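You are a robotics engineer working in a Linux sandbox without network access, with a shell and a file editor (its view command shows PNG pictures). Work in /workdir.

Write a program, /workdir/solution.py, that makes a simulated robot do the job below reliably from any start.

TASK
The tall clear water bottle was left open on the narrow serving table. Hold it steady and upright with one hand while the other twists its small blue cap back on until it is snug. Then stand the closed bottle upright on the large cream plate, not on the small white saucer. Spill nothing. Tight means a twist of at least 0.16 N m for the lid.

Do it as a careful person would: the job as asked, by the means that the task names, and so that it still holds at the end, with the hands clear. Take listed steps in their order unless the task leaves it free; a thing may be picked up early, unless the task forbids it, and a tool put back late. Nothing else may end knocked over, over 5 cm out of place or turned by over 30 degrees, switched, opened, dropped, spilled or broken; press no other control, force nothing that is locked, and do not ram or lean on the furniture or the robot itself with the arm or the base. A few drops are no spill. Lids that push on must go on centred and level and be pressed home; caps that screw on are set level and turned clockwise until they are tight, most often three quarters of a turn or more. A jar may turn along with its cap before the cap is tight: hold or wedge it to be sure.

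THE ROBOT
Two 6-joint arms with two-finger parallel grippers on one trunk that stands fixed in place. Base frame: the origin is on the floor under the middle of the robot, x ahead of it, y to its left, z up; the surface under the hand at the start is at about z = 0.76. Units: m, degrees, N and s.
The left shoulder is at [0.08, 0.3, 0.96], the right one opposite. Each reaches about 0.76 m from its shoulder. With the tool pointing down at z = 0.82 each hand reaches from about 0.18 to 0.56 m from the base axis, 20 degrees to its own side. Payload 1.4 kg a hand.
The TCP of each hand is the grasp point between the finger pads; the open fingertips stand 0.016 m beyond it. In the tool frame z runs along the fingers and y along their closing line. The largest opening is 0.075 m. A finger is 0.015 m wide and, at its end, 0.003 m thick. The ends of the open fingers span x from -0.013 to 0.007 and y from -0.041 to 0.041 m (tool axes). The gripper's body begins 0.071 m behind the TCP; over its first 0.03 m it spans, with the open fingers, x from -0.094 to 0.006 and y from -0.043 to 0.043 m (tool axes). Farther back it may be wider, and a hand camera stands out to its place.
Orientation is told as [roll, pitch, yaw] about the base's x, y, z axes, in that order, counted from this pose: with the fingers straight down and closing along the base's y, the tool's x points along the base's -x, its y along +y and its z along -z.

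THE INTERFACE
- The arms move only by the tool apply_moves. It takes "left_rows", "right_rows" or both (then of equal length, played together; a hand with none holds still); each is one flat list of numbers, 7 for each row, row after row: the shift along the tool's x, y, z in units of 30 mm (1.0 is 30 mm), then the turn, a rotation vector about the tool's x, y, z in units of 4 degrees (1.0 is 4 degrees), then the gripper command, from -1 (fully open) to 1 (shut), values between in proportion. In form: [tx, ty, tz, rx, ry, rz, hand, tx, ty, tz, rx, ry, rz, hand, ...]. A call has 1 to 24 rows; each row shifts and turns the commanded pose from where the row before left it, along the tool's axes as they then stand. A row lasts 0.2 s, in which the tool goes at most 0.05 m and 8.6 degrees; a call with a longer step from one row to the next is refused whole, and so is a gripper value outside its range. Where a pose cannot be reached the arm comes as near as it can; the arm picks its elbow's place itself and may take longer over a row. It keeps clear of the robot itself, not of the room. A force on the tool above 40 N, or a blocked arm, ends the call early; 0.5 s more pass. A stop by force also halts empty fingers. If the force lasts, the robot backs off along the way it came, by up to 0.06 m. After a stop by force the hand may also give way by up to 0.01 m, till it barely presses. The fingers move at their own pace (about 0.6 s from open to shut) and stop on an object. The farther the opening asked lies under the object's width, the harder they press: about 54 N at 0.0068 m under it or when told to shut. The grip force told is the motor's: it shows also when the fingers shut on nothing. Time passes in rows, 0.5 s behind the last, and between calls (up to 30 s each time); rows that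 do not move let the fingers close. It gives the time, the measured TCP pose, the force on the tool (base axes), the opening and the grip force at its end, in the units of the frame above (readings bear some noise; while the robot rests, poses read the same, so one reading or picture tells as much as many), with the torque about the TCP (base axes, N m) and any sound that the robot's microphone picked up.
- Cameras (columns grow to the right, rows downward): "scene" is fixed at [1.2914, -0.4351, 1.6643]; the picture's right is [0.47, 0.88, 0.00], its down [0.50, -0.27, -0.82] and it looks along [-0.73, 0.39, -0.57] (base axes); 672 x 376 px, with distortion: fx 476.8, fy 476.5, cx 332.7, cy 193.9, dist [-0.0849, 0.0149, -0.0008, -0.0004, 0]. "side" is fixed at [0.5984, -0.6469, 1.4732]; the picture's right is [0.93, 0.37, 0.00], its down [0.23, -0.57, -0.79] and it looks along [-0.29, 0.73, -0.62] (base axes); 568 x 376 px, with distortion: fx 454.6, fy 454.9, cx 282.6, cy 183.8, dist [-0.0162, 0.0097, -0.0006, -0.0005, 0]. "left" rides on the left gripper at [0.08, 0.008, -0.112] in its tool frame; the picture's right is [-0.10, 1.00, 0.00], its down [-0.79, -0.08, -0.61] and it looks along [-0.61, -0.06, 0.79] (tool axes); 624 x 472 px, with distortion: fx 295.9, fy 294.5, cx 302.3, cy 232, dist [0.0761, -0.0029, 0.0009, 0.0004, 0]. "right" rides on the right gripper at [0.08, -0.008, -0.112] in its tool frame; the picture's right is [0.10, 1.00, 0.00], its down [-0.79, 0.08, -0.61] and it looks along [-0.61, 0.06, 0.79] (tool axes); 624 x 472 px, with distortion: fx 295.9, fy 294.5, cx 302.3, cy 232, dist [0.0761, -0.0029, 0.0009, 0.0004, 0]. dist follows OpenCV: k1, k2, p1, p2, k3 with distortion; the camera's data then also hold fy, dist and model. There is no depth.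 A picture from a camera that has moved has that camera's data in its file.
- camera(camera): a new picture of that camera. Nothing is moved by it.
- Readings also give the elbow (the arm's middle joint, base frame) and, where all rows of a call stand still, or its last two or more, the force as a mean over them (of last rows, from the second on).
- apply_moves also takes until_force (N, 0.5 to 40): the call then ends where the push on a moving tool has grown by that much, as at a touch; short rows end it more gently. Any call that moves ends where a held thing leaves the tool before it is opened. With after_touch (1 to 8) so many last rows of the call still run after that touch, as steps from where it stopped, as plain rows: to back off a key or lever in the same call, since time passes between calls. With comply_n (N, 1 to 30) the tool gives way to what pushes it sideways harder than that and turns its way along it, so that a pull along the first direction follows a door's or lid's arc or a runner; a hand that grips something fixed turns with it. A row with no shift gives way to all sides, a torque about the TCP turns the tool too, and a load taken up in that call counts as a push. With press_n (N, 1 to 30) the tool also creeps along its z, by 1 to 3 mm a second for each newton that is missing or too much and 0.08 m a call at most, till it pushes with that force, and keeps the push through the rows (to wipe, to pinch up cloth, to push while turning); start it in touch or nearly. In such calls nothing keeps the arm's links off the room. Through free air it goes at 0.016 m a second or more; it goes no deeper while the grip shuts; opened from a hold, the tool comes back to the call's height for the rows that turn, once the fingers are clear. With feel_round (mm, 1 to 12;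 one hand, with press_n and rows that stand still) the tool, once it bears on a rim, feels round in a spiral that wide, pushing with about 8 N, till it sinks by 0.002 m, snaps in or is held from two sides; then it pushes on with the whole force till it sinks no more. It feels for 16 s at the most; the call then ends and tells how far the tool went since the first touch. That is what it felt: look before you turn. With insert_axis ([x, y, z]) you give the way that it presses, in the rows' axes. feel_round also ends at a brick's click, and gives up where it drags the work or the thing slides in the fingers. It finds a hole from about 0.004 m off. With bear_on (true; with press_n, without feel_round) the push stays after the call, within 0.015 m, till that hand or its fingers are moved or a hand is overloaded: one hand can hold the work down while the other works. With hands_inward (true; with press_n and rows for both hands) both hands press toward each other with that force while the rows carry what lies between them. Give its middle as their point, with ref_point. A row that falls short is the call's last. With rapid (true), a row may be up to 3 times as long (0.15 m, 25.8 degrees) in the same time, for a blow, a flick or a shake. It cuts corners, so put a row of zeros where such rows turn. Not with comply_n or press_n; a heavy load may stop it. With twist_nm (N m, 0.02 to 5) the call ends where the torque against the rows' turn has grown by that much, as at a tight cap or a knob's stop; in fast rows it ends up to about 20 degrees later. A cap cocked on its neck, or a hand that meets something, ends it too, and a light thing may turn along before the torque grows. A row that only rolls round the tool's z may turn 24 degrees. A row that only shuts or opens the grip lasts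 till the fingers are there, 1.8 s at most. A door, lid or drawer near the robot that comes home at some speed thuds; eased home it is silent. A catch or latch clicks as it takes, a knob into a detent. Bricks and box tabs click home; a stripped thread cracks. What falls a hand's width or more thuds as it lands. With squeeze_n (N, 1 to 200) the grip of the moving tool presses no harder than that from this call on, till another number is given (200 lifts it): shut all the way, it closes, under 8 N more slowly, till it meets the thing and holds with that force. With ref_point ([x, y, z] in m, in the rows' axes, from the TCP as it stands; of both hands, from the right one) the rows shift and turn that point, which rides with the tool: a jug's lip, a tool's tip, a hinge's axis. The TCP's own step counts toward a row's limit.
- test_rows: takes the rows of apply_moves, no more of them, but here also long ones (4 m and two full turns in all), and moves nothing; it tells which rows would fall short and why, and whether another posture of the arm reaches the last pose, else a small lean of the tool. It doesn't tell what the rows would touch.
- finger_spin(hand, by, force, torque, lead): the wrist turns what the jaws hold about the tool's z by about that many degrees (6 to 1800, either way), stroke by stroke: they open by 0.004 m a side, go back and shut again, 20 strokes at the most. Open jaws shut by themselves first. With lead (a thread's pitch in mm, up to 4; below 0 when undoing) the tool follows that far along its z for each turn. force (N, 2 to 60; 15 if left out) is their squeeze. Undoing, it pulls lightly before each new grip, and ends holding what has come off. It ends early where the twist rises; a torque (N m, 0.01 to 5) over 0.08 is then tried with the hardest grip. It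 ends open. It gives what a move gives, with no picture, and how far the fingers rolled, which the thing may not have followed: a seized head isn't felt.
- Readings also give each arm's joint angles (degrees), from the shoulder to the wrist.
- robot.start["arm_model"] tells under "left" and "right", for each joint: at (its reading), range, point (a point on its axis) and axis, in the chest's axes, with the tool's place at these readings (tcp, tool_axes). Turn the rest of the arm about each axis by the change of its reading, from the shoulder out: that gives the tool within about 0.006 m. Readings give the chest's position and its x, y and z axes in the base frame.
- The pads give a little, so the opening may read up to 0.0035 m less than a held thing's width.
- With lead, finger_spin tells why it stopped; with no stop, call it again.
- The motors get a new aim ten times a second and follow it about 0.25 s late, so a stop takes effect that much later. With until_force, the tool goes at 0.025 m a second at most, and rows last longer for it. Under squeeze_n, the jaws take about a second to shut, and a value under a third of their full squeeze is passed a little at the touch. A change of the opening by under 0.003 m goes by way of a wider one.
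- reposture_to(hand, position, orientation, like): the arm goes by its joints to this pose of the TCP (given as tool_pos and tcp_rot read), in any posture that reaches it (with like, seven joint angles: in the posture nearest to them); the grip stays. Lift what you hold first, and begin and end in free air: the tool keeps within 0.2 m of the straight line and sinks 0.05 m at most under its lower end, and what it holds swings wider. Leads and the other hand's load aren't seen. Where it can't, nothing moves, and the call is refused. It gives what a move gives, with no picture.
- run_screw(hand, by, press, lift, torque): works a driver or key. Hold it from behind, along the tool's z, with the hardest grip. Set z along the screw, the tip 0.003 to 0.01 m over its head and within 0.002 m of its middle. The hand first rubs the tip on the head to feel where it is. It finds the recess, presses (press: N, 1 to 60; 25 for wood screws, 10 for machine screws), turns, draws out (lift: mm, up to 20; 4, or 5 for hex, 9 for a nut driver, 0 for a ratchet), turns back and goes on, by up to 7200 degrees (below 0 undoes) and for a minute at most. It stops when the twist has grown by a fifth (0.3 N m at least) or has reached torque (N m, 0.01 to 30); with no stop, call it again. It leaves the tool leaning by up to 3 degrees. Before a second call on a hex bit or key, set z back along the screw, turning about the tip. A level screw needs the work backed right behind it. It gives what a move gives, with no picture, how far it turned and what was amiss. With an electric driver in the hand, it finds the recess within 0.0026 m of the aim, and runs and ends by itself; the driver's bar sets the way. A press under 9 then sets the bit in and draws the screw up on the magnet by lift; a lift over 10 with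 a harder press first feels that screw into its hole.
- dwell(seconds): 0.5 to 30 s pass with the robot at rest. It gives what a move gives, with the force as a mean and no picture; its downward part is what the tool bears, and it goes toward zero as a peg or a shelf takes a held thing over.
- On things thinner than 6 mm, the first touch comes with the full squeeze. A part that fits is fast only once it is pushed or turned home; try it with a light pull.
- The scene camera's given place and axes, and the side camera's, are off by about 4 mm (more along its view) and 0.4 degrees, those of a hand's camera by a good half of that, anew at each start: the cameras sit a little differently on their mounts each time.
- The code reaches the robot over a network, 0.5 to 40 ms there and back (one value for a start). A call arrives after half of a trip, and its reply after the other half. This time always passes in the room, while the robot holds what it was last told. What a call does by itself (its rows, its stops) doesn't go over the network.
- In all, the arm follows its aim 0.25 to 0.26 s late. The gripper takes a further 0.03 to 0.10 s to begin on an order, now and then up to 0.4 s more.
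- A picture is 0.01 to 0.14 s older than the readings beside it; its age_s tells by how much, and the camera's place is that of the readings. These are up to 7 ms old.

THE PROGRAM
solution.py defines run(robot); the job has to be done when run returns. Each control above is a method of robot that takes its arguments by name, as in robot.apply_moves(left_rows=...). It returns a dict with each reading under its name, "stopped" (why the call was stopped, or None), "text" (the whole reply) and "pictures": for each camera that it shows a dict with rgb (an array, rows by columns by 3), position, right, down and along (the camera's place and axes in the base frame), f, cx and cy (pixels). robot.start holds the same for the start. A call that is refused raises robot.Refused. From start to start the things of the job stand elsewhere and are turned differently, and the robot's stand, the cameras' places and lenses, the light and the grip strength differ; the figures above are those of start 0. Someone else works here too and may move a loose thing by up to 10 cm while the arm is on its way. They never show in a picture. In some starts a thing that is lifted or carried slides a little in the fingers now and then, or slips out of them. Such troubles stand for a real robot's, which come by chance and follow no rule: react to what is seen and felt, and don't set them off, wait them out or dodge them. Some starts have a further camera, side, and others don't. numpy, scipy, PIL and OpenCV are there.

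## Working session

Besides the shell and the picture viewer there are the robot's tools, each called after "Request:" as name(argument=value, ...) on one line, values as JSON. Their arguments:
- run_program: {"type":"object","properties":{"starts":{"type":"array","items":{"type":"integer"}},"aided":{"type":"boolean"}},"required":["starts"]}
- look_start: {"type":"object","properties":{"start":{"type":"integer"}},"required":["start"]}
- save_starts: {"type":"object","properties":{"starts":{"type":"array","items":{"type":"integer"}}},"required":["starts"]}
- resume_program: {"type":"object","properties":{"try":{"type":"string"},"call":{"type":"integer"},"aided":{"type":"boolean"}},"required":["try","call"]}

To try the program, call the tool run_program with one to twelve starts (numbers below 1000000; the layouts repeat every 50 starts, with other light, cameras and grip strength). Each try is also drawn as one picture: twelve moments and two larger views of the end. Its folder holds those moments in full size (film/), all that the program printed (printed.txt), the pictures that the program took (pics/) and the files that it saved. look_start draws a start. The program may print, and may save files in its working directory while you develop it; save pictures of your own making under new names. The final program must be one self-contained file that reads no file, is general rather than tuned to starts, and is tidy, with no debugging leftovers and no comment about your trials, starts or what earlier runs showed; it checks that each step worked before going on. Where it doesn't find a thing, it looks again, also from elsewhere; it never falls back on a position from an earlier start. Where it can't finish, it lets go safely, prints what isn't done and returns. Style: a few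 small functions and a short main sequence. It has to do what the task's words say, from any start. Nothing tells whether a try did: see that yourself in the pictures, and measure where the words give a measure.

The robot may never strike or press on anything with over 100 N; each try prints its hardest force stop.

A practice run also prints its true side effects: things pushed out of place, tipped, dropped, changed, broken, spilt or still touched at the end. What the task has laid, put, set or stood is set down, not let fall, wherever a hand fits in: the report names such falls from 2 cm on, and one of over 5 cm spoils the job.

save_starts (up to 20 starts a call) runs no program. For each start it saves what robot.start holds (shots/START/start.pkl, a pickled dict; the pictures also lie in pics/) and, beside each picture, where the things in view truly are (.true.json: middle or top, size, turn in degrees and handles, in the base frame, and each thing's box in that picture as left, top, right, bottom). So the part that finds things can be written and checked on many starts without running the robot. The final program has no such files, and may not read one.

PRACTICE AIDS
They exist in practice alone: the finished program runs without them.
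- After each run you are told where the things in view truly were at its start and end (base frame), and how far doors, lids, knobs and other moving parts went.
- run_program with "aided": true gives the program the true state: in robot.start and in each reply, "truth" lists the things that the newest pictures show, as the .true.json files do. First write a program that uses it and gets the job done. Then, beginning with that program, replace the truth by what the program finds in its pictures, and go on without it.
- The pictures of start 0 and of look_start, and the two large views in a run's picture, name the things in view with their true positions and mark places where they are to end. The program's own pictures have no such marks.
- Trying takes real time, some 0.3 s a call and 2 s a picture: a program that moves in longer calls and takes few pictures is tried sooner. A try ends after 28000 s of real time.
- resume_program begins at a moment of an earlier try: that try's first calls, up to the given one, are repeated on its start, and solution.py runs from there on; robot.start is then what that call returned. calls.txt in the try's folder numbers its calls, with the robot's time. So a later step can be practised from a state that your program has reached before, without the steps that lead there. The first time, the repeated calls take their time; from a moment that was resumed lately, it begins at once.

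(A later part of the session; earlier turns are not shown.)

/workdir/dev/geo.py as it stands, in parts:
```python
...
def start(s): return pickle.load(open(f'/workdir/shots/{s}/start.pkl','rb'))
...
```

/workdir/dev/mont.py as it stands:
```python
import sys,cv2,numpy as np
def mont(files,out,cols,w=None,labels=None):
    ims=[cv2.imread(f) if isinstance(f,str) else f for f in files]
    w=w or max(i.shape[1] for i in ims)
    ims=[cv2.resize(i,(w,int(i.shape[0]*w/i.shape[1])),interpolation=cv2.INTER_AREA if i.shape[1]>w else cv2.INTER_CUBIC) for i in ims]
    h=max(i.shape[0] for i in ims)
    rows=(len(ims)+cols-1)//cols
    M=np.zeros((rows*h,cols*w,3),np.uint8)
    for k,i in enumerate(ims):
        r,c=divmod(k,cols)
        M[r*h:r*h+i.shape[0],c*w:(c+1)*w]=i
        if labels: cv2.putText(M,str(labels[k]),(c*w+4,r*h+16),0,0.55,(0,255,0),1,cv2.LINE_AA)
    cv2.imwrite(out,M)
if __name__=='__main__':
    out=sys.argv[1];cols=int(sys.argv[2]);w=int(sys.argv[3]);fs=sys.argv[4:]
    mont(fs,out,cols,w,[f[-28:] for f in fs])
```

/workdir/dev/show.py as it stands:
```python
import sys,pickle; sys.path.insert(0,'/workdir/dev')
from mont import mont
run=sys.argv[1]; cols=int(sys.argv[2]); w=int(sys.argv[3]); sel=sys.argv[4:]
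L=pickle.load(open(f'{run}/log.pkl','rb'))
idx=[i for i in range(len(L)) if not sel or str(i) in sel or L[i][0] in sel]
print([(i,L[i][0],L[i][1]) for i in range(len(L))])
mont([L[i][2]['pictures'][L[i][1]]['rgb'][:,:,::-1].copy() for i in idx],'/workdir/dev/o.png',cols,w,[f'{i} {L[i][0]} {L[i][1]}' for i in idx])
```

View /workdir/dev/o.png

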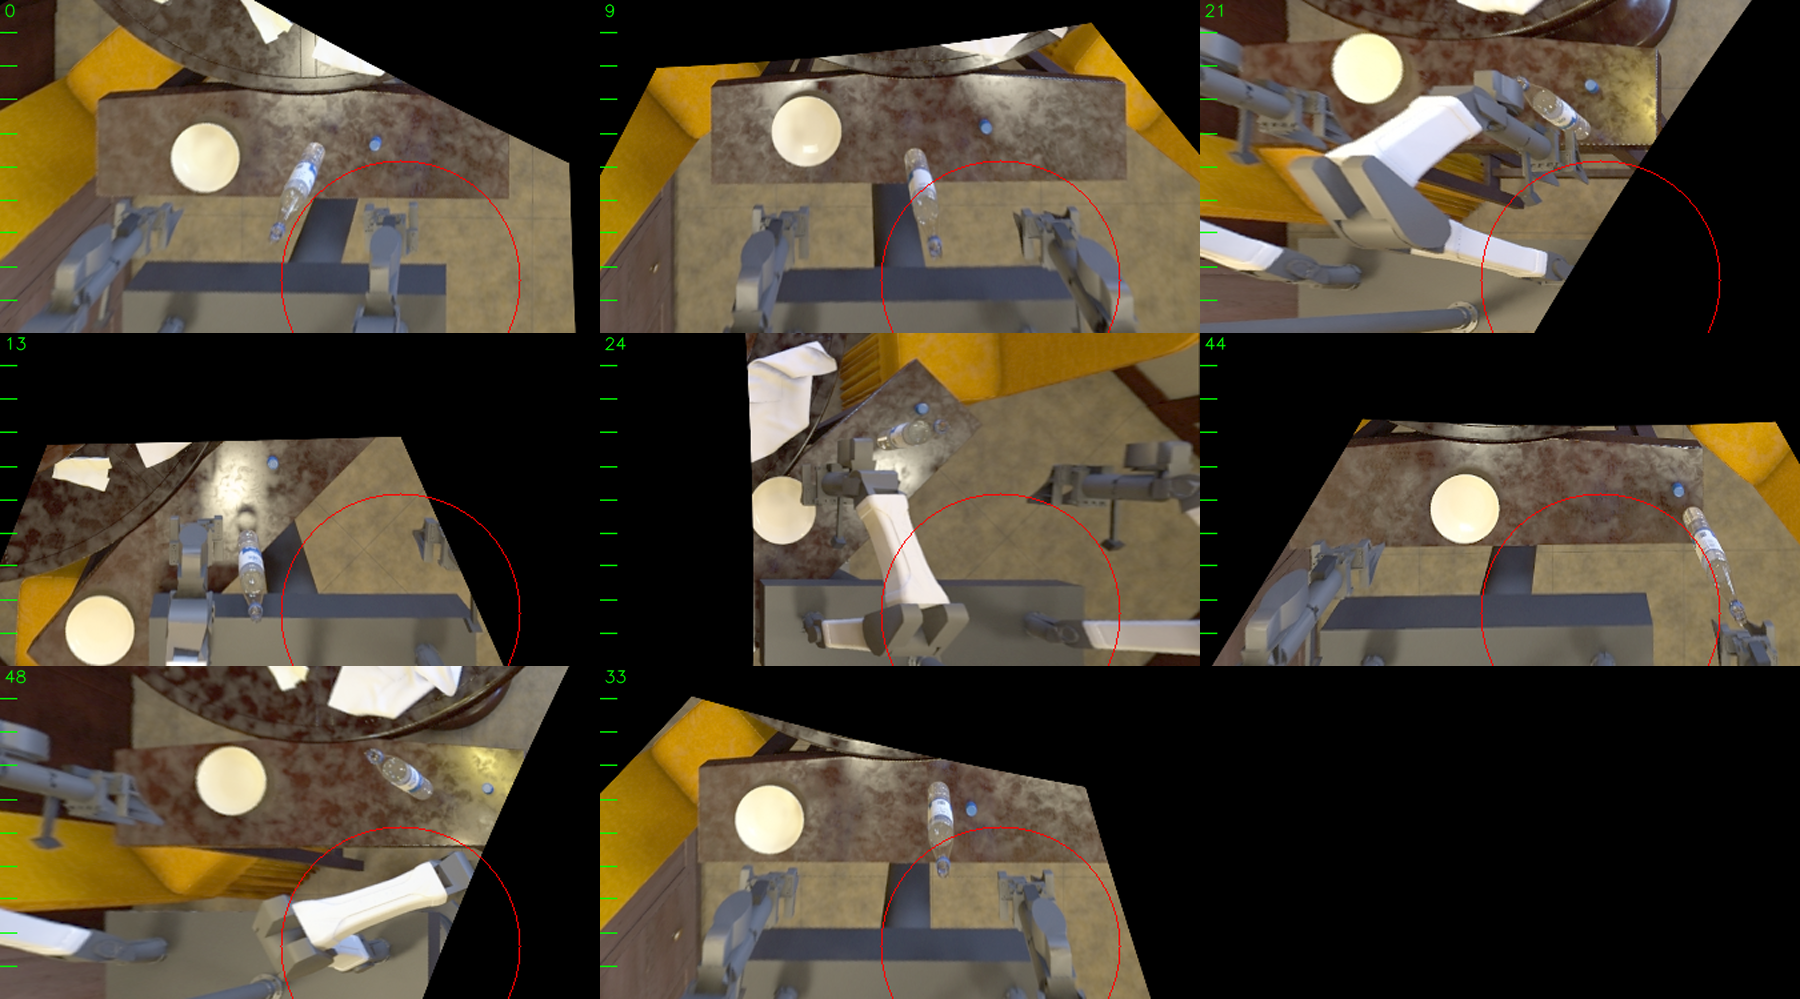

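```bash
cd /workdir; cat > dev/m1.py <<'E'
import numpy as np, cv2, pickle
from scipy.spatial.transform import Rotation

UP = np.array([0.0, 0.0, 1.0])
TOOL_DOWN = np.diag([-1.0, 1.0, -1.0])
TABLE = 0.76

def turn(degrees):
    return Rotation.from_rotvec(np.radians(degrees)).as_matrix()
def angles(matrix):
    return np.degrees(Rotation.from_matrix(matrix).as_rotvec())
def facing(yaw, pitch, spin=0):
    return turn([0, 0, yaw]) @ turn([0, pitch - 90, 0]) @ TOOL_DOWN @ turn([0, 0, spin])
def heading(yaw):
    return np.array([np.cos(np.radians(yaw)), np.sin(np.radians(yaw)), 0.0])
def at_height(p, z):
    return np.array([p[0], p[1], z])
def apart(a, b):
    return float(np.hypot(a[0] - b[0], a[1] - b[1]))

class Arm:
    def __init__(self, robot, name):
        self.robot, self.name, self.grip = robot, name, -1.0
        model, chest = robot.start["arm_model"][name], np.array(robot.start["chest position"])
        real = [i for i, axis in enumerate(model["axis"]) if any(axis)]
        self.zero, self.limits, points, axes = (np.array(model[k], float)[real] for k in ("at", "range", "point", "axis"))
        self.points, self.axes = points + chest, axes / np.linalg.norm(axes, axis=1, keepdims=True)
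        self.tcp0, self.rot0 = model["tcp"] + chest, Rotation.from_matrix(np.transpose(model["tool_axes"])).as_matrix()
        self.base = at_height(self.points[0], 0)
        self.read(robot.start)
        self.aim, self.aim_rot = self.pos, self.rot

    def read(self, reply):
        self.reply = reply
        self.pos = np.array(reply[self.name + "_tool_pos"])
        self.rot = Rotation.from_euler("xyz", reply[self.name + "_tcp_rot"], degrees=True).as_matrix() @ TOOL_DOWN
        self.gap = reply[self.name + "_finger_gap"]

    def bearing(self, p):
        return float(np.degrees(np.arctan2(p[1] - self.base[1], p[0] - self.base[0])))

    def polar(self, radius, yaw, z):
        return self.base + radius * heading(yaw) + z * UP

    def slack(self, pos, rot):
        q = self.zero.copy()
        q[:] = [(self.bearing(pos) - self.bearing(self.tcp0)) * self.axes[0, 2] + self.zero[0], 35, 105, 0, 90, 0]
        for _ in range(60):
            R, t, points, axes = np.eye(3), np.zeros(3), [], []
            for point, axis, step in zip(self.points, self.axes, turn(self.axes * (q - self.zero)[:, None])):
                points.append(R @ point + t)
                axes.append(R @ axis)
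                R, t = R @ step, t + R @ (point - step @ point)
            tcp = R @ self.tcp0 + t
            error = np.r_[pos - tcp, 0.2 * np.radians(angles(rot @ (R @ self.rot0).T))]
            if np.linalg.norm(error) < 3e-4:
                return min((q - self.limits[:, 0]).min(), (self.limits[:, 1] - q).min(), (q[2] - 25) / 2)
            J = np.r_[np.cross(axes, tcp - np.array(points)).T, 0.2 * np.transpose(axes)]
            dq = np.degrees(np.linalg.solve(J.T @ J + 1e-4 * np.eye(6), J.T @ error))
            q = np.clip(q + dq * min(1, 20 / np.abs(dq).max()), *self.limits.T)
        return -1.0

    def play(self, poses, **options):
        for first in range(0, len(poses), 24):
            rows = []
            for pos, rot in poses[first:first + 24]:
                rows += [*(self.aim_rot.T @ (pos - self.aim) / 0.03), *(angles(self.aim_rot.T @ rot) / 4), self.grip]
                self.aim, self.aim_rot = pos, rot
            self.read(self.robot.apply_moves(**{self.name + "_rows": [float(v) for v in rows]}, **options))
            txt(self.reply)
            if self.reply["stopped"]:
                self.aim, self.aim_rot = self.pos, self.rot
                return False
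        return True

    def move(self, pos, rot=None, speed=0.15, **options):
        rot = self.aim_rot if rot is None else rot
        ends = [np.array([apart(p, self.base), self.bearing(p), p[2]]) for p in (self.aim, pos)]
        swing = ends[1][1] - ends[0][1]
        twist = angles(self.aim_rot.T @ turn([0, 0, -swing]) @ rot)
        length = np.linalg.norm((ends[1] - ends[0]) * [1, np.radians(max(ends[0][0], ends[1][0])), 1])
        count = int(1 + 1.5 * max(length / speed / 0.2, (np.linalg.norm(twist) + abs(swing)) / 8))
        t = np.arange(1, count + 1) / count
        return self.play([(self.polar(*(ends[0] + s * (ends[1] - ends[0]))), turn([0, 0, s * swing]) @ self.aim_rot @ turn(s * twist))
                          for s in t * t * (3 - 2 * t)], **options)

    def settle(self, pos, rot, tolerance=0.0012, tries=3):
        for _ in range(tries):
            if np.linalg.norm(pos - self.pos) < tolerance and np.linalg.norm(angles(rot @ self.rot.T)) < 0.7:
                break
            self.move(self.aim + 0.8 * (pos - self.pos), turn(0.7 * angles(rot @ self.rot.T)) @ self.aim_rot)

    def reach(self, pos, rot, **k):
        self.move(pos, rot, **k); self.settle(pos, rot)

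    def fingers(self, grip, **options):
        self.grip = grip
        return self.play([(self.aim, self.aim_rot)], **options)

def fmt(v,n=4): return np.array2string(np.asarray(v,float),precision=n,suppress_small=True,floatmode='fixed',separator=',',max_line_width=200)
def txt(r):
    t=[l for l in r['text'].split('\n') if not l.startswith(('left','right','chest','time'))]
    if t: print('   TEXT:',r['time'],t)
def show(A,tag):
    r=A.reply;n=A.name
    print(tag,n[0],r['time'],fmt(A.pos),'lag',fmt((A.pos-A.aim)*1e3,1),fmt(angles(A.rot@A.aim_rot.T),1),'F',fmt(r[n+'_wrist_force'],1),'Mz',r[n+'_moment'][2],'gap',A.gap,r[n+'_finger_force'])
LOG=[]
T={}
def snap(robot,cam,tag,A=None):
    r=dict(robot.camera(camera=cam))
    if A is not None: r['pos']=A.pos;r['rot']=A.rot;r['gap']=A.gap;r['reply']={k:v for k,v in A.reply.items() if k not in('pictures',)}
    LOG.append((tag,cam,r))
    for t in r.get('truth',[]): T[t['name']]=t
    return r
def tb(): return np.array(T['water bottle']['centre'])
def tc(): return np.array(T['lid']['centre'])
def tp(): return np.array(T['side plate']['centre'])
def tr(tag):
    print('  *',tag,[(n[:3],T[n]['centre'],T[n]['yaw'],T[n]['tilt']) for n in('water bottle','lid','side plate')])
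E
cat > dev/e4.py <<'E'
HOLD_Z=.85;HOLD_PITCH=17
def side_pose(L,p,z,back):
    best=None
    for off in (0,15,-15,30,-30,45,-45,55,-55):
        yaw=L.bearing(p)+off;R=facing(yaw,HOLD_PITCH)
        s=min(L.slack(at_height(p,z)-d*heading(yaw),R) for d in (0,back))
        if s>6: return yaw
def carry(L,p,yaw,lift,R0,yaw0):
    L.move(at_height(L.aim,L.aim[2]+lift),speed=.05)
    L.move(at_height(p,L.aim[2]),turn([0,0,yaw-yaw0])@R0,speed=.1)
def main(robot):
    R=Arm(robot,'right');L=Arm(robot,'left')
    for t in robot.start['truth']:T[t['name']]=t
    tr('start')
    for A in(R,L):
        A.move(at_height(A.pos,1.03),facing(A.bearing(A.pos),65));A.move(A.polar(.26,0,1.08),facing(0,65))
    for c,A in(('scene',None),('side',None),('left',L),('right',R)):
        if c in robot.start['pictures']: snap(robot,c,'survey',A)
    tr('survey')
    b,c,p=tb(),tc(),tp()
    if side_pose(L,b,HOLD_Z,.11) is None:
        yaw=R.bearing(b);O=facing(yaw,55)
        R.reach(at_height(b,1.05)-.06*heading(yaw),O);snap(robot,'right','neckfar',R);tr('neckfar');b=tb()
        R.reach(at_height(b,1.0)-.03*heading(yaw),O);snap(robot,'right','necknear',R)
        R.reach(at_height(b,.962)-.004*heading(yaw),O,speed=.05);snap(robot,'right','neckin',R)
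        R.fingers(1,squeeze_n=35);show(R,'neck');snap(robot,'right','neckgrip',R);tr('neckgrip')
        for s in np.arange(0,1,.05):
            g=b+s*(p-b)
            if apart(g,L.base)<.64 and apart(g,c)>.09:break
        z=R.aim[2]
        R.move(R.aim+.04*UP,speed=.05);show(R,'lift');snap(robot,'right','necklift',R);tr('necklift')
        yaw=R.bearing(g);R.move(at_height(g,R.aim[2])-.004*heading(yaw),facing(yaw,55),speed=.1);show(R,'carried');snap(robot,'right','neckcarried',R);tr('carried')
        R.move(at_height(R.aim,z-.002),speed=.03);show(R,'down');R.fingers(-1);snap(robot,'right','neckfree',R);tr('free')
        R.move(at_height(R.aim,1.04)-.05*heading(yaw));R.move(R.polar(.26,0,1.08),facing(0,65))
        b=tb()
    yaw=side_pose(L,b,HOLD_Z,.11);u=heading(yaw);O=facing(yaw,HOLD_PITCH);print('yaw',yaw,L.bearing(b))
    L.move(at_height(b,1.05)-.11*u,facing(yaw,50));snap(robot,'left','bhigh',L);tr('bhigh');b=tb()
    L.move(at_height(b,.95)-.11*u,facing(yaw,25));snap(robot,'left','bmid',L)
    L.reach(at_height(b,HOLD_Z+.015)-.11*u,O);snap(robot,'left','b11',L);tr('b11');b=tb()
    L.reach(at_height(b,HOLD_Z)-.06*u,O);snap(robot,'left','b6',L)
    L.reach(at_height(b,HOLD_Z)-.03*u,O,speed=.05);snap(robot,'left','b3',L)
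    L.reach(at_height(b,HOLD_Z),O,speed=.05);snap(robot,'left','b0',L);tr('b0')
    L.fingers(1,squeeze_n=40);show(L,'grip');snap(robot,'left','bgrip',L);tr('grip')
    z=L.aim[2];O=L.rot;yaw0=yaw
    c=tc();cy=R.bearing(c)
    def clear(g): return (g-R.base)@heading(cy+90)>.15
    work=R.polar(.345,22,0)
    def put(g):
        y=side_pose(L,g,HOLD_Z,0)
        carry(L,g,y,.035,O,yaw0);show(L,'carried');snap(robot,'left','bcarried',L);tr('carried')
        L.move(at_height(L.aim,z),speed=.03);show(L,'lowered');L.settle(at_height(g,z),turn([0,0,y-yaw0])@O,tolerance=.003,tries=2);show(L,'settled')
    atwork=False
    if clear(work) and apart(work,c)>.15: put(work);atwork=True
    elif not clear(b):
        for s in np.arange(0,1,.05):
            g=b+s*(p-b)
            if clear(g):break
        put(g)
    pitch=next(q for q in(90,75,60,50,45) if R.slack(at_height(c,.776),facing(cy,q))>5 and R.slack(at_height(c,.83),facing(cy,q))>3)
    print('pitch',pitch);C=facing(cy,pitch);G=.008*C[:,2]
    R.move(at_height(c,1.0)-.05*heading(cy),facing(cy,min(pitch,65)));snap(robot,'right','caphigh',R);tr('caphigh');c=tc()
    R.reach(at_height(c-G,.83),C);snap(robot,'right','cap5',R);c=tc()
    R.reach(at_height(c-G,.795),C);snap(robot,'right','cap2',R)
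    for i in range(8):
        R.move(R.aim-.005*UP,speed=.025)
        if R.pos[2]-R.aim[2]>.006:break
    show(R,'table');R.move(R.aim+.004*UP)
    R.fingers(1,squeeze_n=25);show(R,'capgrip');snap(robot,'right','capgrip',R);tr('capgrip')
    R.move(R.aim+.03*UP,speed=.06);snap(robot,'right','caplift',R);tr('caplift');print('cap-tcp',fmt(R.rot.T@(tc()-R.pos)))
    R.move(R.polar(.32,min(cy,-5),.90),facing(min(cy,-5),pitch));
    if not atwork: put(work)
    C=facing(22,pitch);G=.008*C[:,2]
    R.move(R.polar(.32,-5,1.0),facing(-5,pitch))
    snap(robot,'right','wait',R);tr('wait')
    g=at_height(work-G,1.003)
    R.reach(g-.04*heading(22),C);snap(robot,'right','near',R);tr('near');print('cap-tcp',fmt(R.rot.T@(tc()-R.pos)))
    R.reach(g,C);snap(robot,'right','over',R);tr('over')
    for c in('scene','side'):
        if c in robot.start['pictures']: snap(robot,c,'over')
def run(robot):
    try: main(robot)
    finally: pickle.dump(LOG,open('log.pkl','wb'))
E
cat dev/m1.py dev/e4.py > solution.py
```

```text
(no output)
```

Request:
run_program(starts=[0,2,13,24,28,33], aided=true)

```text
start 0: the program ran to its end; ended at 61 s after 65 calls; force stops 0; side effects: water bottle is still touched; water bottle/cap is still touched; picture: runs/008_start0/film.png
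truly, at the start (base frame, m): water bottle middle [0.449, -0.039, 0.866], turned -11.0 degrees; side plate middle [0.448, 0.275, 0.77], turned -150.0 degrees; lid middle [0.48, -0.221, 0.766], turned -90.0 degrees; cloth napkin middle [0.823, -0.251, 0.768]
truly, at the end (base frame, m): water bottle middle [0.388, -0.169, 0.868], turned -23.0 degrees; side plate middle [0.448, 0.275, 0.77], turned -150.0 degrees; lid middle [0.38, -0.172, 0.994], turned -79.0 degrees; cloth napkin middle [0.823, -0.251, 0.768]
, 0)]
  * survey [('wat', [0.449, -0.039, 0.866], -11.0, 0), ('lid', [0.48, -0.221, 0.766], -90.0, 0), ('sid', [0.448, 0.275, 0.77], -150.0, 0)]
yaw -41.079390671017165 -41.079390671017165
  * bhigh [('wat', [0.449, -0.039, 0.866], -11.0, 0), ('lid', [0.48, -0.221, 0.766], -90.0, 0), ('sid', [0.448, 0.275, 0.77], -150.0, 0)]
  * b11 [('wat', [0.449, -0.039, 0.866], -11.0, 0), ('lid', [0.48, -0.221, 0.766], -90.0, 0), ('sid', [0.448, 0.275, 0.77], -150.0, 0)]
  * b0 [('wat', [0.449, -0.039, 0.866], -10.0, 0), ('lid', [0.48, -0.221, 0.766], -90.0, 0), ('sid', [0.448, 0.275, 0.77], -150.0, 0)]
grip l 25.6 [ 0.4472,-0.0402, 0.8504] lag [-2.8,-1.0, 2.9] [-0.7,-0.2,-0.6] F [-2.7, 2.1, 3.1] Mz -0.04 gap 0.0629 33.0
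  * grip [('wat', [0.45, -0.039, 0.868], -9.0, 3), ('lid', [0.48, -0.221, 0.766], -90.0, 0), ('sid', [0.448, 0.275, 0.77], -150.0, 0)]
pitch 90
  * caphigh [('wat', [0.45, -0.039, 0.868], -9.0, 3), ('lid', [0.48, -0.221, 0.766], -90.0, 0), ('sid', [0.448, 0.275, 0.77], -150.0, 0)]
table r 37.2 [ 0.4810,-0.2208, 0.7776] lag [2.5,0.5,7.1] [ 0.3,-0.7,-0.2] F [0.1,0.4,0.9] Mz -0.02 gap 0.0749 0.1
capgrip r 40.9 [ 0.4791,-0.2220, 0.7764] lag [ 0.6,-0.7, 1.9] [-0.1,-0.3,-0.0] F [0.0,0.5,1.5] Mz -0.03 gap 0.0309 21.6
  * capgrip [('wat', [0.45, -0.039, 0.868], -9.0, 3), ('lid', [0.481, -0.224, 0.767], -89.0, 0), ('sid', [0.448, 0.275, 0.77], -150.0, 0)]
  * caplift [('wat', [0.45, -0.039, 0.868], -9.0, 3), ('lid', [0.476, -0.225, 0.787], -89.0, 1), ('sid', [0.448, 0.275, 0.77], -150.0, 0)]
cap-tcp [-0.0018,-0.0031, 0.0104]
carried l 49.6 [ 0.3748,-0.1547, 0.8545] lag [ -5.1, 16.0,-28.0] [5.0,3.2,0.8] F [-3.6, 6.2,-1.9] Mz 0.01 gap 0.0629 32.7
  * carried [('wat', [0.381, -0.152, 0.869], -23.0, 7), ('lid', [0.382, -0.325, 0.887], -104.0, 0), ('sid', [0.448, 0.275, 0.77], -150.0, 0)]
lowered l 52.0 [ 0.3809,-0.1679, 0.8524] lag [1.0,2.8,4.9] [ 0.1,-0.1, 0.5] F [-2.7, 4.4, 3.0] Mz 0.04 gap 0.0629 32.1
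settled l 53.4 [ 0.3821,-0.1720, 0.8523] lag [ 4.9, 0.4,12.5] [-1.0,-0.8, 0.7] F [-1.1, 3.9, 3.4] Mz -0.06 gap 0.0629 32.3
  * wait [('wat', [0.388, -0.168, 0.868], -23.0, 3), ('lid', [0.379, -0.326, 0.986], -106.0, 2), ('sid', [0.448, 0.275, 0.77], -150.0, 0)]
  * near [('wat', [0.388, -0.169, 0.868], -23.0, 3), ('lid', [0.344, -0.187, 0.994], -79.0, 1), ('sid', [0.448, 0.275, 0.77], -150.0, 0)]
cap-tcp [ 0.0001,-0.0024, 0.0097]
  * over [('wat', [0.388, -0.169, 0.868], -23.0, 3), ('lid', [0.38, -0.172, 0.994], -79.0, 1), ('sid', [0.448, 0.275, 0.77], -150.0, 0)]

start 2: the program ran to its end; ended at 106 s after 82 calls; force stops 0; side effects: water bottle tipped; spilled 220 ml or g; something was spilt; picture: runs/008_start2/film.png
truly, at the start (base frame, m): water bottle middle [0.504, -0.282, 0.866], turned 118.0 degrees; side plate middle [0.582, 0.335, 0.77], turned 47.0 degrees; lid middle [0.63, -0.293, 0.766], turned -90.0 degrees
truly, at the end (base frame, m): water bottle middle [0.583, -0.368, 0.792], turned 60.0 degrees; side plate middle [0.582, 0.335, 0.77], turned 47.0 degrees; lid middle [0.63, -0.295, 0.766], turned -90.0 degrees
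.77], 47.0, 0)]
   TEXT: 67.3 ['stops so far: 1', 'stopped in row 4 (right hand): the arm was blocked; the commanded pose is now the measured one']
   TEXT: 68.4 ['stops so far: 1']
   TEXT: 69.9 ['stops so far: 1']
   TEXT: 71.3 ['stops so far: 1']
   TEXT: 73.0 ['stops so far: 1']
   TEXT: 73.9 ['stops so far: 1']
   TEXT: 74.6 ['stops so far: 1']
   TEXT: 75.5 ['stops so far: 1']
table r 75.5 [ 0.6309,-0.2952, 0.7939] lag [ 14.3,-20.8,140.2] [-4.9,-6.3,-0.4] F [-0.9,-0.1, 2.4] Mz -0.01 gap 0.075 0.1
   TEXT: 76.2 ['stops so far: 1']
   TEXT: 80.3 ['stops so far: 1']
capgrip r 80.3 [ 0.6289,-0.2941, 0.7925] lag [ 12.3,-19.7,134.8] [-4.6,-5.8,-0.6] F [-1.5,-0.3,-0.3] Mz 0.01 gap 0.0 43.8
  * capgrip [('wat', [0.583, -0.368, 0.792], 60.0, 90), ('lid', [0.63, -0.295, 0.766], -90.0, 0), ('sid', [0.582, 0.335, 0.77], 47.0, 0)]
   TEXT: 81.7 ['stops so far: 1']
  * caplift [('wat', [0.583, -0.368, 0.792], 60.0, 90), ('lid', [0.63, -0.295, 0.766], -90.0, 0), ('sid', [0.582, 0.335, 0.77], 47.0, 0)]
cap-tcp [ 0.0149,-0.0021, 0.0412]
   TEXT: 85.6 ['stops so far: 1']
   TEXT: 87.3 ['stops so far: 1']
   TEXT: 90.4 ['stops so far: 1']
carried l 90.4 [ 0.4004,-0.0324, 0.8838] lag [ 20.5,138.3,  8.4] [ 2.3, 2.1,11.8] F [ 3.4,-2.7,-2.0] Mz 0.01 gap 0.0 0.1
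  * carried [('wat', [0.583, -0.368, 0.792], 60.0, 90), ('lid', [0.63, -0.295, 0.766], -90.0, 0), ('sid', [0.582, 0.335, 0.77], 47.0, 0)]
   TEXT: 92.6 ['stops so far: 1']
lowered l 92.6 [ 0.3990,-0.0323, 0.8620] lag [ 19.1,138.4, 16.3] [ 1.6, 1.5,11.9] F [ 0.2,-0.1, 2.8] Mz 0.01 gap 0.0 0.0
   TEXT: 94.3 ['stops so far: 1']
   TEXT: 95.2 ['stops so far: 1']
settled l 95.2 [ 0.3894,-0.1686, 0.8457] lag [ 46.2,135.3, 13.8] [ 1.5, 1.5,11.8] F [-2.0, 3.8, 1.0] Mz -0.01 gap 0.0 0.1
   TEXT: 96.7 ['stops so far: 1']
  * wait [('wat', [0.583, -0.368, 0.792], 60.0, 90), ('lid', [0.63, -0.295, 0.766], -90.0, 0), ('sid', [0.582, 0.335, 0.77], 47.0, 0)]
   TEXT: 98.8 ['stops so far: 1']
   TEXT: 100.1 ['stops so far: 1']
   TEXT: 100.8 ['stops so far: 1']
   TEXT: 101.5 ['stops so far: 1']
  * near [('wat', [0.583, -0.368, 0.792], 60.0, 90), ('lid', [0.63, -0.295, 0.766], -90.0, 0), ('sid', [0.582, 0.335, 0.77], 47.0, 0)]
cap-tcp [-0.0771,-0.2055, 0.3222]
   TEXT: 103.3 ['stops so far: 1']
   TEXT: 104.6 ['stops so far: 1']
   TEXT: 105.5 ['stops so far: 1']
   TEXT: 106.2 ['stops so far: 1']
  * over [('wat', [0.583, -0.368, 0.792], 60.0, 90), ('lid', [0.63, -0.295, 0.766], -90.0, 0), ('sid', [0.582, 0.335, 0.77], 47.0, 0)]

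start 13: the program crashed; ended at 39 s after 32 calls; force stops 0; side effects: none; picture: runs/008_start13/film.png
truly, at the start (base frame, m): water bottle middle [0.29, 0.161, 0.866], turned 62.0 degrees; side plate middle [0.041, 0.595, 0.77], turned -178.0 degrees; lid middle [0.52, 0.088, 0.766], turned -45.0 degrees; cloth napkin middle [0.724, 0.369, 0.768]; paper tissue middle [0.498, 0.655, 0.763]
truly, at the end (base frame, m): water bottle middle [0.276, 0.153, 0.866], turned 64.0 degrees; side plate middle [0.041, 0.595, 0.77], turned -178.0 degrees; lid middle [0.52, 0.088, 0.766], turned -45.0 degrees
  * start [('wat', [0.29, 0.161, 0.866], 62.0, 0), ('lid', [0.52, 0.088, 0.766], -45.0, 0), ('sid', [0.041, 0.595, 0.77], -178.0, 0)]
  * survey [('wat', [0.29, 0.161, 0.866], 62.0, 0), ('lid', [0.52, 0.088, 0.766], -45.0, 0), ('sid', [0.041, 0.595, 0.77], -178.0, 0)]
  * neckfar [('wat', [0.29, 0.161, 0.866], 62.0, 0), ('lid', [0.52, 0.088, 0.766], -45.0, 0), ('sid', [0.041, 0.595, 0.77], -178.0, 0)]
neck r 23.9 [0.2908,0.1569,0.9590] lag [ 2.4,-0.0, 0.5] [ 0.1,-0.4,-0.2] F [2.1,3.7,1.5] Mz -0.04 gap 0.0297 31.9
  * neckgrip [('wat', [0.286, 0.165, 0.867], 62.0, 3), ('lid', [0.52, 0.088, 0.766], -45.0, 0), ('sid', [0.041, 0.595, 0.77], -178.0, 0)]
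lift r 25.9 [0.2834,0.1468,0.9803] lag [ -5.0,-10.1,-18.2] [-3.8, 1.9, 0.1] F [-2.9,-6.3,-5.8] Mz 0.03 gap 0.0272 32.2
  * necklift [('wat', [0.277, 0.156, 0.885], 63.0, 1), ('lid', [0.52, 0.088, 0.766], -45.0, 0), ('sid', [0.041, 0.595, 0.77], -178.0, 0)]
carried r 26.6 [0.2834,0.1472,0.9806] lag [ -4.8,-10.2,-17.9] [-3.7, 1.9, 0.1] F [ 1.6, 3.5,-0.7] Mz -0.01 gap 0.0272 32.4
  * carried [('wat', [0.277, 0.156, 0.885], 63.0, 1), ('lid', [0.52, 0.088, 0.766], -45.0, 0), ('sid', [0.041, 0.595, 0.77], -178.0, 0)]
down r 29.3 [0.2900,0.1584,0.9618] lag [1.8,1.0,5.3] [ 0.2,-0.3,-0.1] F [1.8,3.4,3.6] Mz 0.02 gap 0.0268 31.8
  * free [('wat', [0.276, 0.153, 0.866], 64.0, 0), ('lid', [0.52, 0.088, 0.766], -45.0, 0), ('sid', [0.041, 0.595, 0.77], -178.0, 0)]
AttributeError: 'NoneType' object has no attribute 'radians'

The above exception was the direct cause of the following exception:

Traceback (most recent call last):
  File "solution.py", line 200, in run
    try: main(robot)
         ~~~~^^^^^^^
  File "solution.py", line 155, in main
    yaw=side_pose(L,b,HOLD_Z,.11);u=heading(yaw);O=facing(yaw,HOLD_PITCH);print('yaw',yaw,L.bearing(b))
                                    ~~~~~~~^^^^^
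  File "solution.py", line 15, in heading
    return np.array([np.cos(np.radians(yaw)), np.sin(np.radians(yaw)), 0.0])
                            ~~~~~~~~~~^^^^^
TypeError: loop of ufunc does not support argument 0 of type NoneType which has no callable radians method

start 24: the program ran to its end; ended at 72 s after 67 calls; force stops 0; side effects: water bottle is still touched; picture: runs/008_start24/film.png
truly, at the start (base frame, m): water bottle middle [0.575, 0.04, 0.866], turned 93.0 degrees; side plate middle [0.364, 0.363, 0.77], turned 55.0 degrees; cloth napkin middle [0.724, 0.369, 0.768]; lid middle [0.669, -0.061, 0.766], turned -45.0 degrees; paper tissue middle [0.498, 0.655, 0.763]
truly, at the end (base frame, m): water bottle middle [0.378, -0.175, 0.85], turned 64.0 degrees; side plate middle [0.364, 0.363, 0.77], turned 55.0 degrees; lid middle [0.669, -0.061, 0.766], turned -45.0 degrees
wat', [0.575, 0.04, 0.866], 93.0, 0), ('lid', [0.669, -0.061, 0.766], -45.0, 0), ('sid', [0.364, 0.363, 0.77], 55.0, 0)]
grip l 24.1 [0.5759,0.0413,0.8509] lag [0.2,1.1,5.3] [-0.1,-0.6, 0.2] F [-1.6, 0.9, 1.7] Mz 0.0 gap 0.0639 36.7
  * grip [('wat', [0.575, 0.04, 0.867], 93.0, 0), ('lid', [0.669, -0.061, 0.766], -45.0, 0), ('sid', [0.364, 0.363, 0.77], 55.0, 0)]
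carried l 27.0 [0.5436,0.0728,0.8532] lag [-10.3,  0.5,-27.4] [ 1.9, 4.4,-0.5] F [ 5.4,-3.8,-4.6] Mz -0.03 gap 0.0638 35.4
  * carried [('wat', [0.542, 0.069, 0.867], 95.0, 1), ('lid', [0.669, -0.061, 0.766], -45.0, 0), ('sid', [0.364, 0.363, 0.77], 55.0, 0)]
lowered l 29.3 [0.5524,0.0701,0.8506] lag [-1.5,-2.2, 5.0] [-0.2,-0.3,-0.3] F [-2.5, 0.9, 2.8] Mz 0.03 gap 0.0635 35.1
settled l 30.8 [0.5550,0.0702,0.8504] lag [-0.0,-5.7,12.7] [-0.8,-1.7,-0.9] F [-5.2, 0.4, 4.7] Mz 0.07 gap 0.0635 35.3
pitch 45
  * caphigh [('wat', [0.553, 0.067, 0.867], 94.0, 2), ('lid', [0.669, -0.061, 0.766], -45.0, 0), ('sid', [0.364, 0.363, 0.77], 55.0, 0)]
table r 43.5 [ 0.6625,-0.0648, 0.7879] lag [ 1.0,-1.0, 7.7] [ 0.2,-0.5,-0.2] F [-6.4,-2.0, 1.7] Mz -0.04 gap 0.075 0.1
capgrip r 48.4 [ 0.6615,-0.0639, 0.7877] lag [ 0.0,-0.1, 3.5] [ 0.1,-0.1,-0.1] F [-5.3,-1.7,-0.1] Mz 0.0 gap 0.0 11.1
  * capgrip [('wat', [0.553, 0.067, 0.867], 94.0, 2), ('lid', [0.669, -0.061, 0.766], -45.0, 0), ('sid', [0.364, 0.363, 0.77], 55.0, 0)]
  * caplift [('wat', [0.553, 0.067, 0.867], 94.0, 2), ('lid', [0.669, -0.061, 0.766], -45.0, 0), ('sid', [0.364, 0.363, 0.77], 55.0, 0)]
cap-tcp [ 0.0168,-0.0008, 0.0346]
carried l 62.3 [ 0.3691,-0.1526, 0.8364] lag [-10.8, 18.2,-36.3] [5.9,3.8,0.3] F [-1.4, 3.1,-3.1] Mz -0.02 gap 0.0633 34.7
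  * carried [('wat', [0.368, -0.156, 0.847], 64.0, 9), ('lid', [0.669, -0.061, 0.766], -45.0, 0), ('sid', [0.364, 0.363, 0.77], 55.0, 0)]
lowered l 64.3 [ 0.3679,-0.1517, 0.8085] lag [-12.0, 19.1,-37.1] [6.5,4.3,0.2] F [-1.6, 2.8, 1.2] Mz 0.04 gap 0.0633 34.8
settled l 66.0 [ 0.3805,-0.1722, 0.8393] lag [ -9.3, 15.3,-46.0] [ 7.1, 4.8,-0.1] F [ 0.0, 0.9,-2.6] Mz -0.03 gap 0.0633 34.6
  * wait [('wat', [0.378, -0.175, 0.85], 64.0, 3), ('lid', [0.669, -0.061, 0.766], -45.0, 0), ('sid', [0.364, 0.363, 0.77], 55.0, 0)]
  * near [('wat', [0.378, -0.175, 0.85], 64.0, 3), ('lid', [0.669, -0.061, 0.766], -45.0, 0), ('sid', [0.364, 0.363, 0.77], 55.0, 0)]
cap-tcp [-0.0807,-0.0070, 0.4197]
  * over [('wat', [0.378, -0.175, 0.85], 64.0, 3), ('lid', [0.669, -0.061, 0.766], -45.0, 0), ('sid', [0.364, 0.363, 0.77], 55.0, 0)]

start 28: the program ran to its end; ended at 104 s after 95 calls; force stops 0; side effects: water bottle is still touched; picture: runs/008_start28/film.png
truly, at the start (base frame, m): water bottle middle [0.543, -0.504, 0.866], turned 117.0 degrees; side plate middle [0.457, 0.17, 0.77], turned -24.0 degrees; lid middle [0.48, -0.587, 0.766], turned -90.0 degrees
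truly, at the end (base frame, m): water bottle middle [0.381, -0.176, 0.867], turned 141.0 degrees; side plate middle [0.457, 0.17, 0.77], turned -24.0 degrees; lid middle [0.48, -0.587, 0.766], turned -90.0 degrees
.3,3.5] Mz -0.01 gap 0.0252 31.7
  * free [('wat', [0.458, -0.135, 0.867], 157.0, 1), ('lid', [0.48, -0.587, 0.766], -90.0, 0), ('sid', [0.457, 0.17, 0.77], -24.0, 0)]
yaw -47.529549344173006 -47.529549344173006
  * bhigh [('wat', [0.459, -0.136, 0.866], 157.0, 0), ('lid', [0.48, -0.587, 0.766], -90.0, 0), ('sid', [0.457, 0.17, 0.77], -24.0, 0)]
  * b11 [('wat', [0.459, -0.136, 0.866], 157.0, 0), ('lid', [0.48, -0.587, 0.766], -90.0, 0), ('sid', [0.457, 0.17, 0.77], -24.0, 0)]
  * b0 [('wat', [0.461, -0.137, 0.866], 150.0, 0), ('lid', [0.48, -0.587, 0.766], -90.0, 0), ('sid', [0.457, 0.17, 0.77], -24.0, 0)]
grip l 66.4 [ 0.4615,-0.1347, 0.8518] lag [2.7,2.2,7.2] [-0.3,-0.7, 0.7] F [-0.3, 0.8, 1.4] Mz 0.03 gap 0.0615 37.3
  * grip [('wat', [0.459, -0.139, 0.867], 149.0, 1), ('lid', [0.48, -0.587, 0.766], -90.0, 0), ('sid', [0.457, 0.17, 0.77], -24.0, 0)]
carried l 70.1 [ 0.3807,-0.1616, 0.8561] lag [  0.9,  9.3,-23.5] [3.1,1.6,1.0] F [ 4.1,-2.2,-6.6] Mz 0.0 gap 0.0615 37.0
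  * carried [('wat', [0.378, -0.166, 0.868], 142.0, 4), ('lid', [0.48, -0.587, 0.766], -90.0, 0), ('sid', [0.457, 0.17, 0.77], -24.0, 0)]
lowered l 72.4 [ 0.3829,-0.1691, 0.8530] lag [3.1,1.8,8.4] [-0.1,-0.5, 0.6] F [-0.4, 2.0, 3.8] Mz -0.03 gap 0.0615 36.6
settled l 74.0 [ 0.3831,-0.1718, 0.8522] lag [ 8.4, 0.7,20.5] [-1.8,-2.1, 1.3] F [-3.1, 5.5, 5.8] Mz 0.01 gap 0.0615 37.1
pitch 75
  * caphigh [('wat', [0.381, -0.175, 0.867], 141.0, 1), ('lid', [0.48, -0.587, 0.766], -90.0, 0), ('sid', [0.457, 0.17, 0.77], -24.0, 0)]
table r 87.1 [ 0.4803,-0.5874, 0.7864] lag [ 1.0,-2.2, 6.3] [-0.0,-0.5,-0.1] F [ 5.5,-3.2, 0.6] Mz 0.06 gap 0.0747 0.0
capgrip r 92.0 [ 0.4788,-0.5862, 0.7857] lag [-0.5,-1.0, 1.6] [-0.1, 0.0,-0.2] F [ 0.7,-0.5, 0.3] Mz 0.0 gap 0.0 15.6
  * capgrip [('wat', [0.381, -0.176, 0.867], 141.0, 1), ('lid', [0.48, -0.587, 0.766], -90.0, 0), ('sid', [0.457, 0.17, 0.77], -24.0, 0)]
  * caplift [('wat', [0.381, -0.176, 0.867], 141.0, 1), ('lid', [0.48, -0.587, 0.766], -90.0, 0), ('sid', [0.457, 0.17, 0.77], -24.0, 0)]
cap-tcp [ 0.0027,-0.0001, 0.0371]
  * wait [('wat', [0.381, -0.176, 0.867], 141.0, 1), ('lid', [0.48, -0.587, 0.766], -90.0, 0), ('sid', [0.457, 0.17, 0.77], -24.0, 0)]
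  * near [('wat', [0.381, -0.176, 0.867], 141.0, 1), ('lid', [0.48, -0.587, 0.766], -90.0, 0), ('sid', [0.457, 0.17, 0.77], -24.0, 0)]
cap-tcp [ 0.0816,-0.4239, 0.2245]
  * over [('wat', [0.381, -0.176, 0.867], 141.0, 1), ('lid', [0.48, -0.587, 0.766], -90.0, 0), ('sid', [0.457, 0.17, 0.77], -24.0, 0)]

start 33: the program ran to its end; ended at 71 s after 72 calls; force stops 0; side effects: water bottle is still touched; picture: runs/008_start33/film.png
truly, at the start (base frame, m): water bottle middle [0.528, -0.107, 0.866], turned -36.0 degrees; side plate middle [0.46, 0.39, 0.77], turned -77.0 degrees; lid middle [0.48, -0.204, 0.766], turned -90.0 degrees; cloth napkin middle [0.823, -0.251, 0.768]
truly, at the end (base frame, m): water bottle middle [0.404, -0.17, 0.868], turned -25.0 degrees; side plate middle [0.46, 0.39, 0.77], turned -77.0 degrees; lid middle [0.48, -0.205, 0.766], turned -90.0 degrees; cloth napkin middle [0.823, -0.251, 0.768]
 [('wat', [0.538, -0.114, 0.866], -11.0, 0), ('lid', [0.48, -0.204, 0.766], -90.0, 0), ('sid', [0.46, 0.39, 0.77], -77.0, 0)]
grip l 29.2 [ 0.5265,-0.1096, 0.8511] lag [-4.3,-7.5, 7.9] [-1.4,-0.5,-1.4] F [-2.3,-0.5, 1.7] Mz -0.06 gap 0.0647 31.4
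  * grip [('wat', [0.54, -0.111, 0.866], -12.0, 0), ('lid', [0.48, -0.204, 0.766], -90.0, 0), ('sid', [0.46, 0.39, 0.77], -77.0, 0)]
carried l 32.7 [ 0.5078,-0.0311, 0.8530] lag [-10.0,  1.4,-25.2] [ 2.0, 3.6,-0.7] F [ 4.6,-4.9,-5.5] Mz -0.01 gap 0.0638 29.2
  * carried [('wat', [0.521, -0.032, 0.867], -9.0, 1), ('lid', [0.48, -0.204, 0.766], -90.0, 0), ('sid', [0.46, 0.39, 0.77], -77.0, 0)]
lowered l 35.0 [ 0.5144,-0.0355, 0.8508] lag [-3.4,-3.0, 7.6] [-0.7,-0.1,-0.7] F [-2.9, 2.2, 3.7] Mz -0.02 gap 0.0637 28.7
settled l 36.5 [ 0.5184,-0.0369, 0.8502] lag [ -2.5,-10.1, 18.8] [-2.6,-1.4,-1.7] F [-6.8, 2.8, 4.4] Mz -0.05 gap 0.0637 28.4
pitch 90
  * caphigh [('wat', [0.533, -0.04, 0.867], -7.0, 2), ('lid', [0.48, -0.204, 0.766], -90.0, 0), ('sid', [0.46, 0.39, 0.77], -77.0, 0)]
table r 45.9 [ 0.4802,-0.2045, 0.7894] lag [2.8,0.9,6.9] [ 0.2,-1.0,-0.3] F [0.9,0.5,2.5] Mz -0.05 gap 0.0751 0.0
capgrip r 50.8 [ 0.4786,-0.2052, 0.7893] lag [1.2,0.2,2.8] [ 0.0,-0.5,-0.1] F [-0.7,-0.2, 1.0] Mz -0.03 gap 0.0 0.0
  * capgrip [('wat', [0.533, -0.04, 0.867], -7.0, 2), ('lid', [0.48, -0.205, 0.766], -90.0, 0), ('sid', [0.46, 0.39, 0.77], -77.0, 0)]
  * caplift [('wat', [0.534, -0.04, 0.867], -7.0, 2), ('lid', [0.48, -0.205, 0.766], -90.0, 0), ('sid', [0.46, 0.39, 0.77], -77.0, 0)]
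cap-tcp [-0.0081,-0.0001, 0.0439]
carried l 60.6 [ 0.3862,-0.1619, 0.8558] lag [  6.3,  8.9,-10.6] [2.0,0.6,1.4] F [ 0.6,-0.1,-1.6] Mz 0.1 gap 0.0639 32.7
  * carried [('wat', [0.403, -0.16, 0.868], -25.0, 4), ('lid', [0.48, -0.205, 0.766], -90.0, 0), ('sid', [0.46, 0.39, 0.77], -77.0, 0)]
lowered l 62.4 [ 0.3865,-0.1679, 0.8538] lag [ 6.6, 2.9,10.6] [-0.6,-0.9, 1.0] F [-0.7, 2.6, 4.5] Mz 0.02 gap 0.0632 31.9
settled l 63.8 [ 0.3848,-0.1723, 0.8532] lag [14.7, 0.6,26.8] [-3.1,-2.9, 2.2] F [0.2,4.3,6.0] Mz -0.05 gap 0.0632 32.0
  * wait [('wat', [0.404, -0.17, 0.868], -25.0, 3), ('lid', [0.48, -0.205, 0.766], -90.0, 0), ('sid', [0.46, 0.39, 0.77], -77.0, 0)]
  * near [('wat', [0.404, -0.17, 0.868], -25.0, 3), ('lid', [0.48, -0.205, 0.766], -90.0, 0), ('sid', [0.46, 0.39, 0.77], -77.0, 0)]
cap-tcp [-0.1198,-0.0699, 0.2368]
  * over [('wat', [0.404, -0.17, 0.868], -25.0, 3), ('lid', [0.48, -0.205, 0.766], -90.0, 0), ('sid', [0.46, 0.39, 0.77], -77.0, 0)]
```

```bash
cd /workdir; head -32 runs/008_start2/printed.txt | sed "s/, ('sid.*//" | cut -c1-200; grep -E 'neck|lift|carried|down|free' runs/008_start28/printed.txt | head -9 | sed "s/, ('lid.*//" | cut -c1-200; python3 dev/show.py runs/008_start2 4 470 4 5 6 7 8 9 10 11 12 13 14 15 >/dev/null
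```

```text
  * start [('wat', [0.504, -0.282, 0.866], 118.0, 0), ('lid', [0.63, -0.293, 0.766], -90.0, 0)
  * survey [('wat', [0.504, -0.282, 0.866], 118.0, 0), ('lid', [0.63, -0.293, 0.766], -90.0, 0)
yaw -52.665222201813926 -52.665222201813926
  * bhigh [('wat', [0.504, -0.282, 0.866], 118.0, 0), ('lid', [0.63, -0.293, 0.766], -90.0, 0)
  * b11 [('wat', [0.504, -0.282, 0.866], 118.0, 0), ('lid', [0.63, -0.293, 0.766], -90.0, 0)
  * b0 [('wat', [0.481, -0.326, 0.866], 131.0, 0), ('lid', [0.63, -0.293, 0.766], -90.0, 0)
grip l 46.8 [ 0.5006,-0.2863, 0.8307] lag [ 71.6,154.6,-15.0] [ 2.9, 2.7,11.8] F [ 2.5,-2.3,-1.1] Mz 0.04 gap 0.0 0.1
  * grip [('wat', [0.48, -0.327, 0.866], 131.0, 0), ('lid', [0.63, -0.293, 0.766], -90.0, 0)
carried l 55.0 [0.5285,0.0347,0.8786] lag [  5.0,162.4, -2.1] [ 2.8, 3.2,11.6] F [ 3.4,-1.9,-1.8] Mz 0.02 gap 0.0 0.0
  * carried [('wat', [0.48, -0.327, 0.866], 131.0, 0), ('lid', [0.63, -0.293, 0.766], -90.0, 0)
lowered l 57.4 [0.5282,0.0359,0.8562] lag [  4.7,163.7, 10.5] [ 2.0, 2.1,11.5] F [-1.4,-1.1, 2.5] Mz 0.08 gap 0.0 0.0
settled l 60.2 [ 0.5376,-0.1247, 0.8455] lag [ 39.9,165.6,  5.1] [ 1.9, 1.8,11.7] F [-0.7, 2.4, 0.3] Mz -0.04 gap 0.0 0.0
pitch 60
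  * caphigh [('wat', [0.48, -0.327, 0.866], 131.0, 0), ('lid', [0.63, -0.293, 0.766], -90.0, 0)
   TEXT: 67.3 ['stops so far: 1', 'stopped in row 4 (right hand): the arm was blocked; the commanded pose is now the measured one']
   TEXT: 68.4 ['stops so far: 1']
   TEXT: 69.9 ['stops so far: 1']
   TEXT: 71.3 ['stops so far: 1']
   TEXT: 73.0 ['stops so far: 1']
   TEXT: 73.9 ['stops so far: 1']
   TEXT: 74.6 ['stops so far: 1']
   TEXT: 75.5 ['stops so far: 1']
table r 75.5 [ 0.6309,-0.2952, 0.7939] lag [ 14.3,-20.8,140.2] [-4.9,-6.3,-0.4] F [-0.9,-0.1, 2.4] Mz -0.01 gap 0.075 0.1
   TEXT: 76.2 ['stops so far: 1']
   TEXT: 80.3 ['stops so far: 1']
capgrip r 80.3 [ 0.6289,-0.2941, 0.7925] lag [ 12.3,-19.7,134.8] [-4.6,-5.8,-0.6] F [-1.5,-0.3,-0.3] Mz 0.01 gap 0.0 43.8
  * capgrip [('wat', [0.583, -0.368, 0.792], 60.0, 90), ('lid', [0.63, -0.295, 0.766], -90.0, 0)
   TEXT: 81.7 ['stops so far: 1']
  * caplift [('wat', [0.583, -0.368, 0.792], 60.0, 90), ('lid', [0.63, -0.295, 0.766], -90.0, 0)
cap-tcp [ 0.0149,-0.0021, 0.0412]
   TEXT: 85.6 ['stops so far: 1']
   TEXT: 87.3 ['stops so far: 1']
  * neckfar [('wat', [0.543, -0.504, 0.866], 117.0, 0)
neck r 28.0 [ 0.5409,-0.5003, 0.9603] lag [1.4,0.5,3.5] [-0.1,-0.7, 0.2] F [-1.4, 0.1, 0.3] Mz 0.0 gap 0.0254 33.8
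  * neckgrip [('wat', [0.542, -0.507, 0.867], 117.0, 1)
lift r 30.0 [ 0.5275,-0.4954, 0.9771] lag [-12.0,  5.4,-19.7] [1.8,4.0,0.2] F [-7.0, 3.2,-8.5] Mz 0.02 gap 0.0254 33.3
  * necklift [('wat', [0.52, -0.498, 0.881], 116.0, 5)
carried r 37.2 [ 0.4832,-0.1396, 0.9718] lag [ -8.8, -4.9,-25.0] [-1.9, 4.9,-0.1] F [ 3.3, 0.2,-4.0] Mz 0.04 gap 0.0253 32.9
  * carried [('wat', [0.473, -0.134, 0.875], 160.0, 5)
down r 40.0 [ 0.4944,-0.1344, 0.9608] lag [2.4,0.3,6.0] [ 0.3,-0.5,-0.1] F [3.8,1.3,3.5] Mz -0.01 gap 0.0252 31.7
  * free [('wat', [0.458, -0.135, 0.867], 157.0, 1)
```

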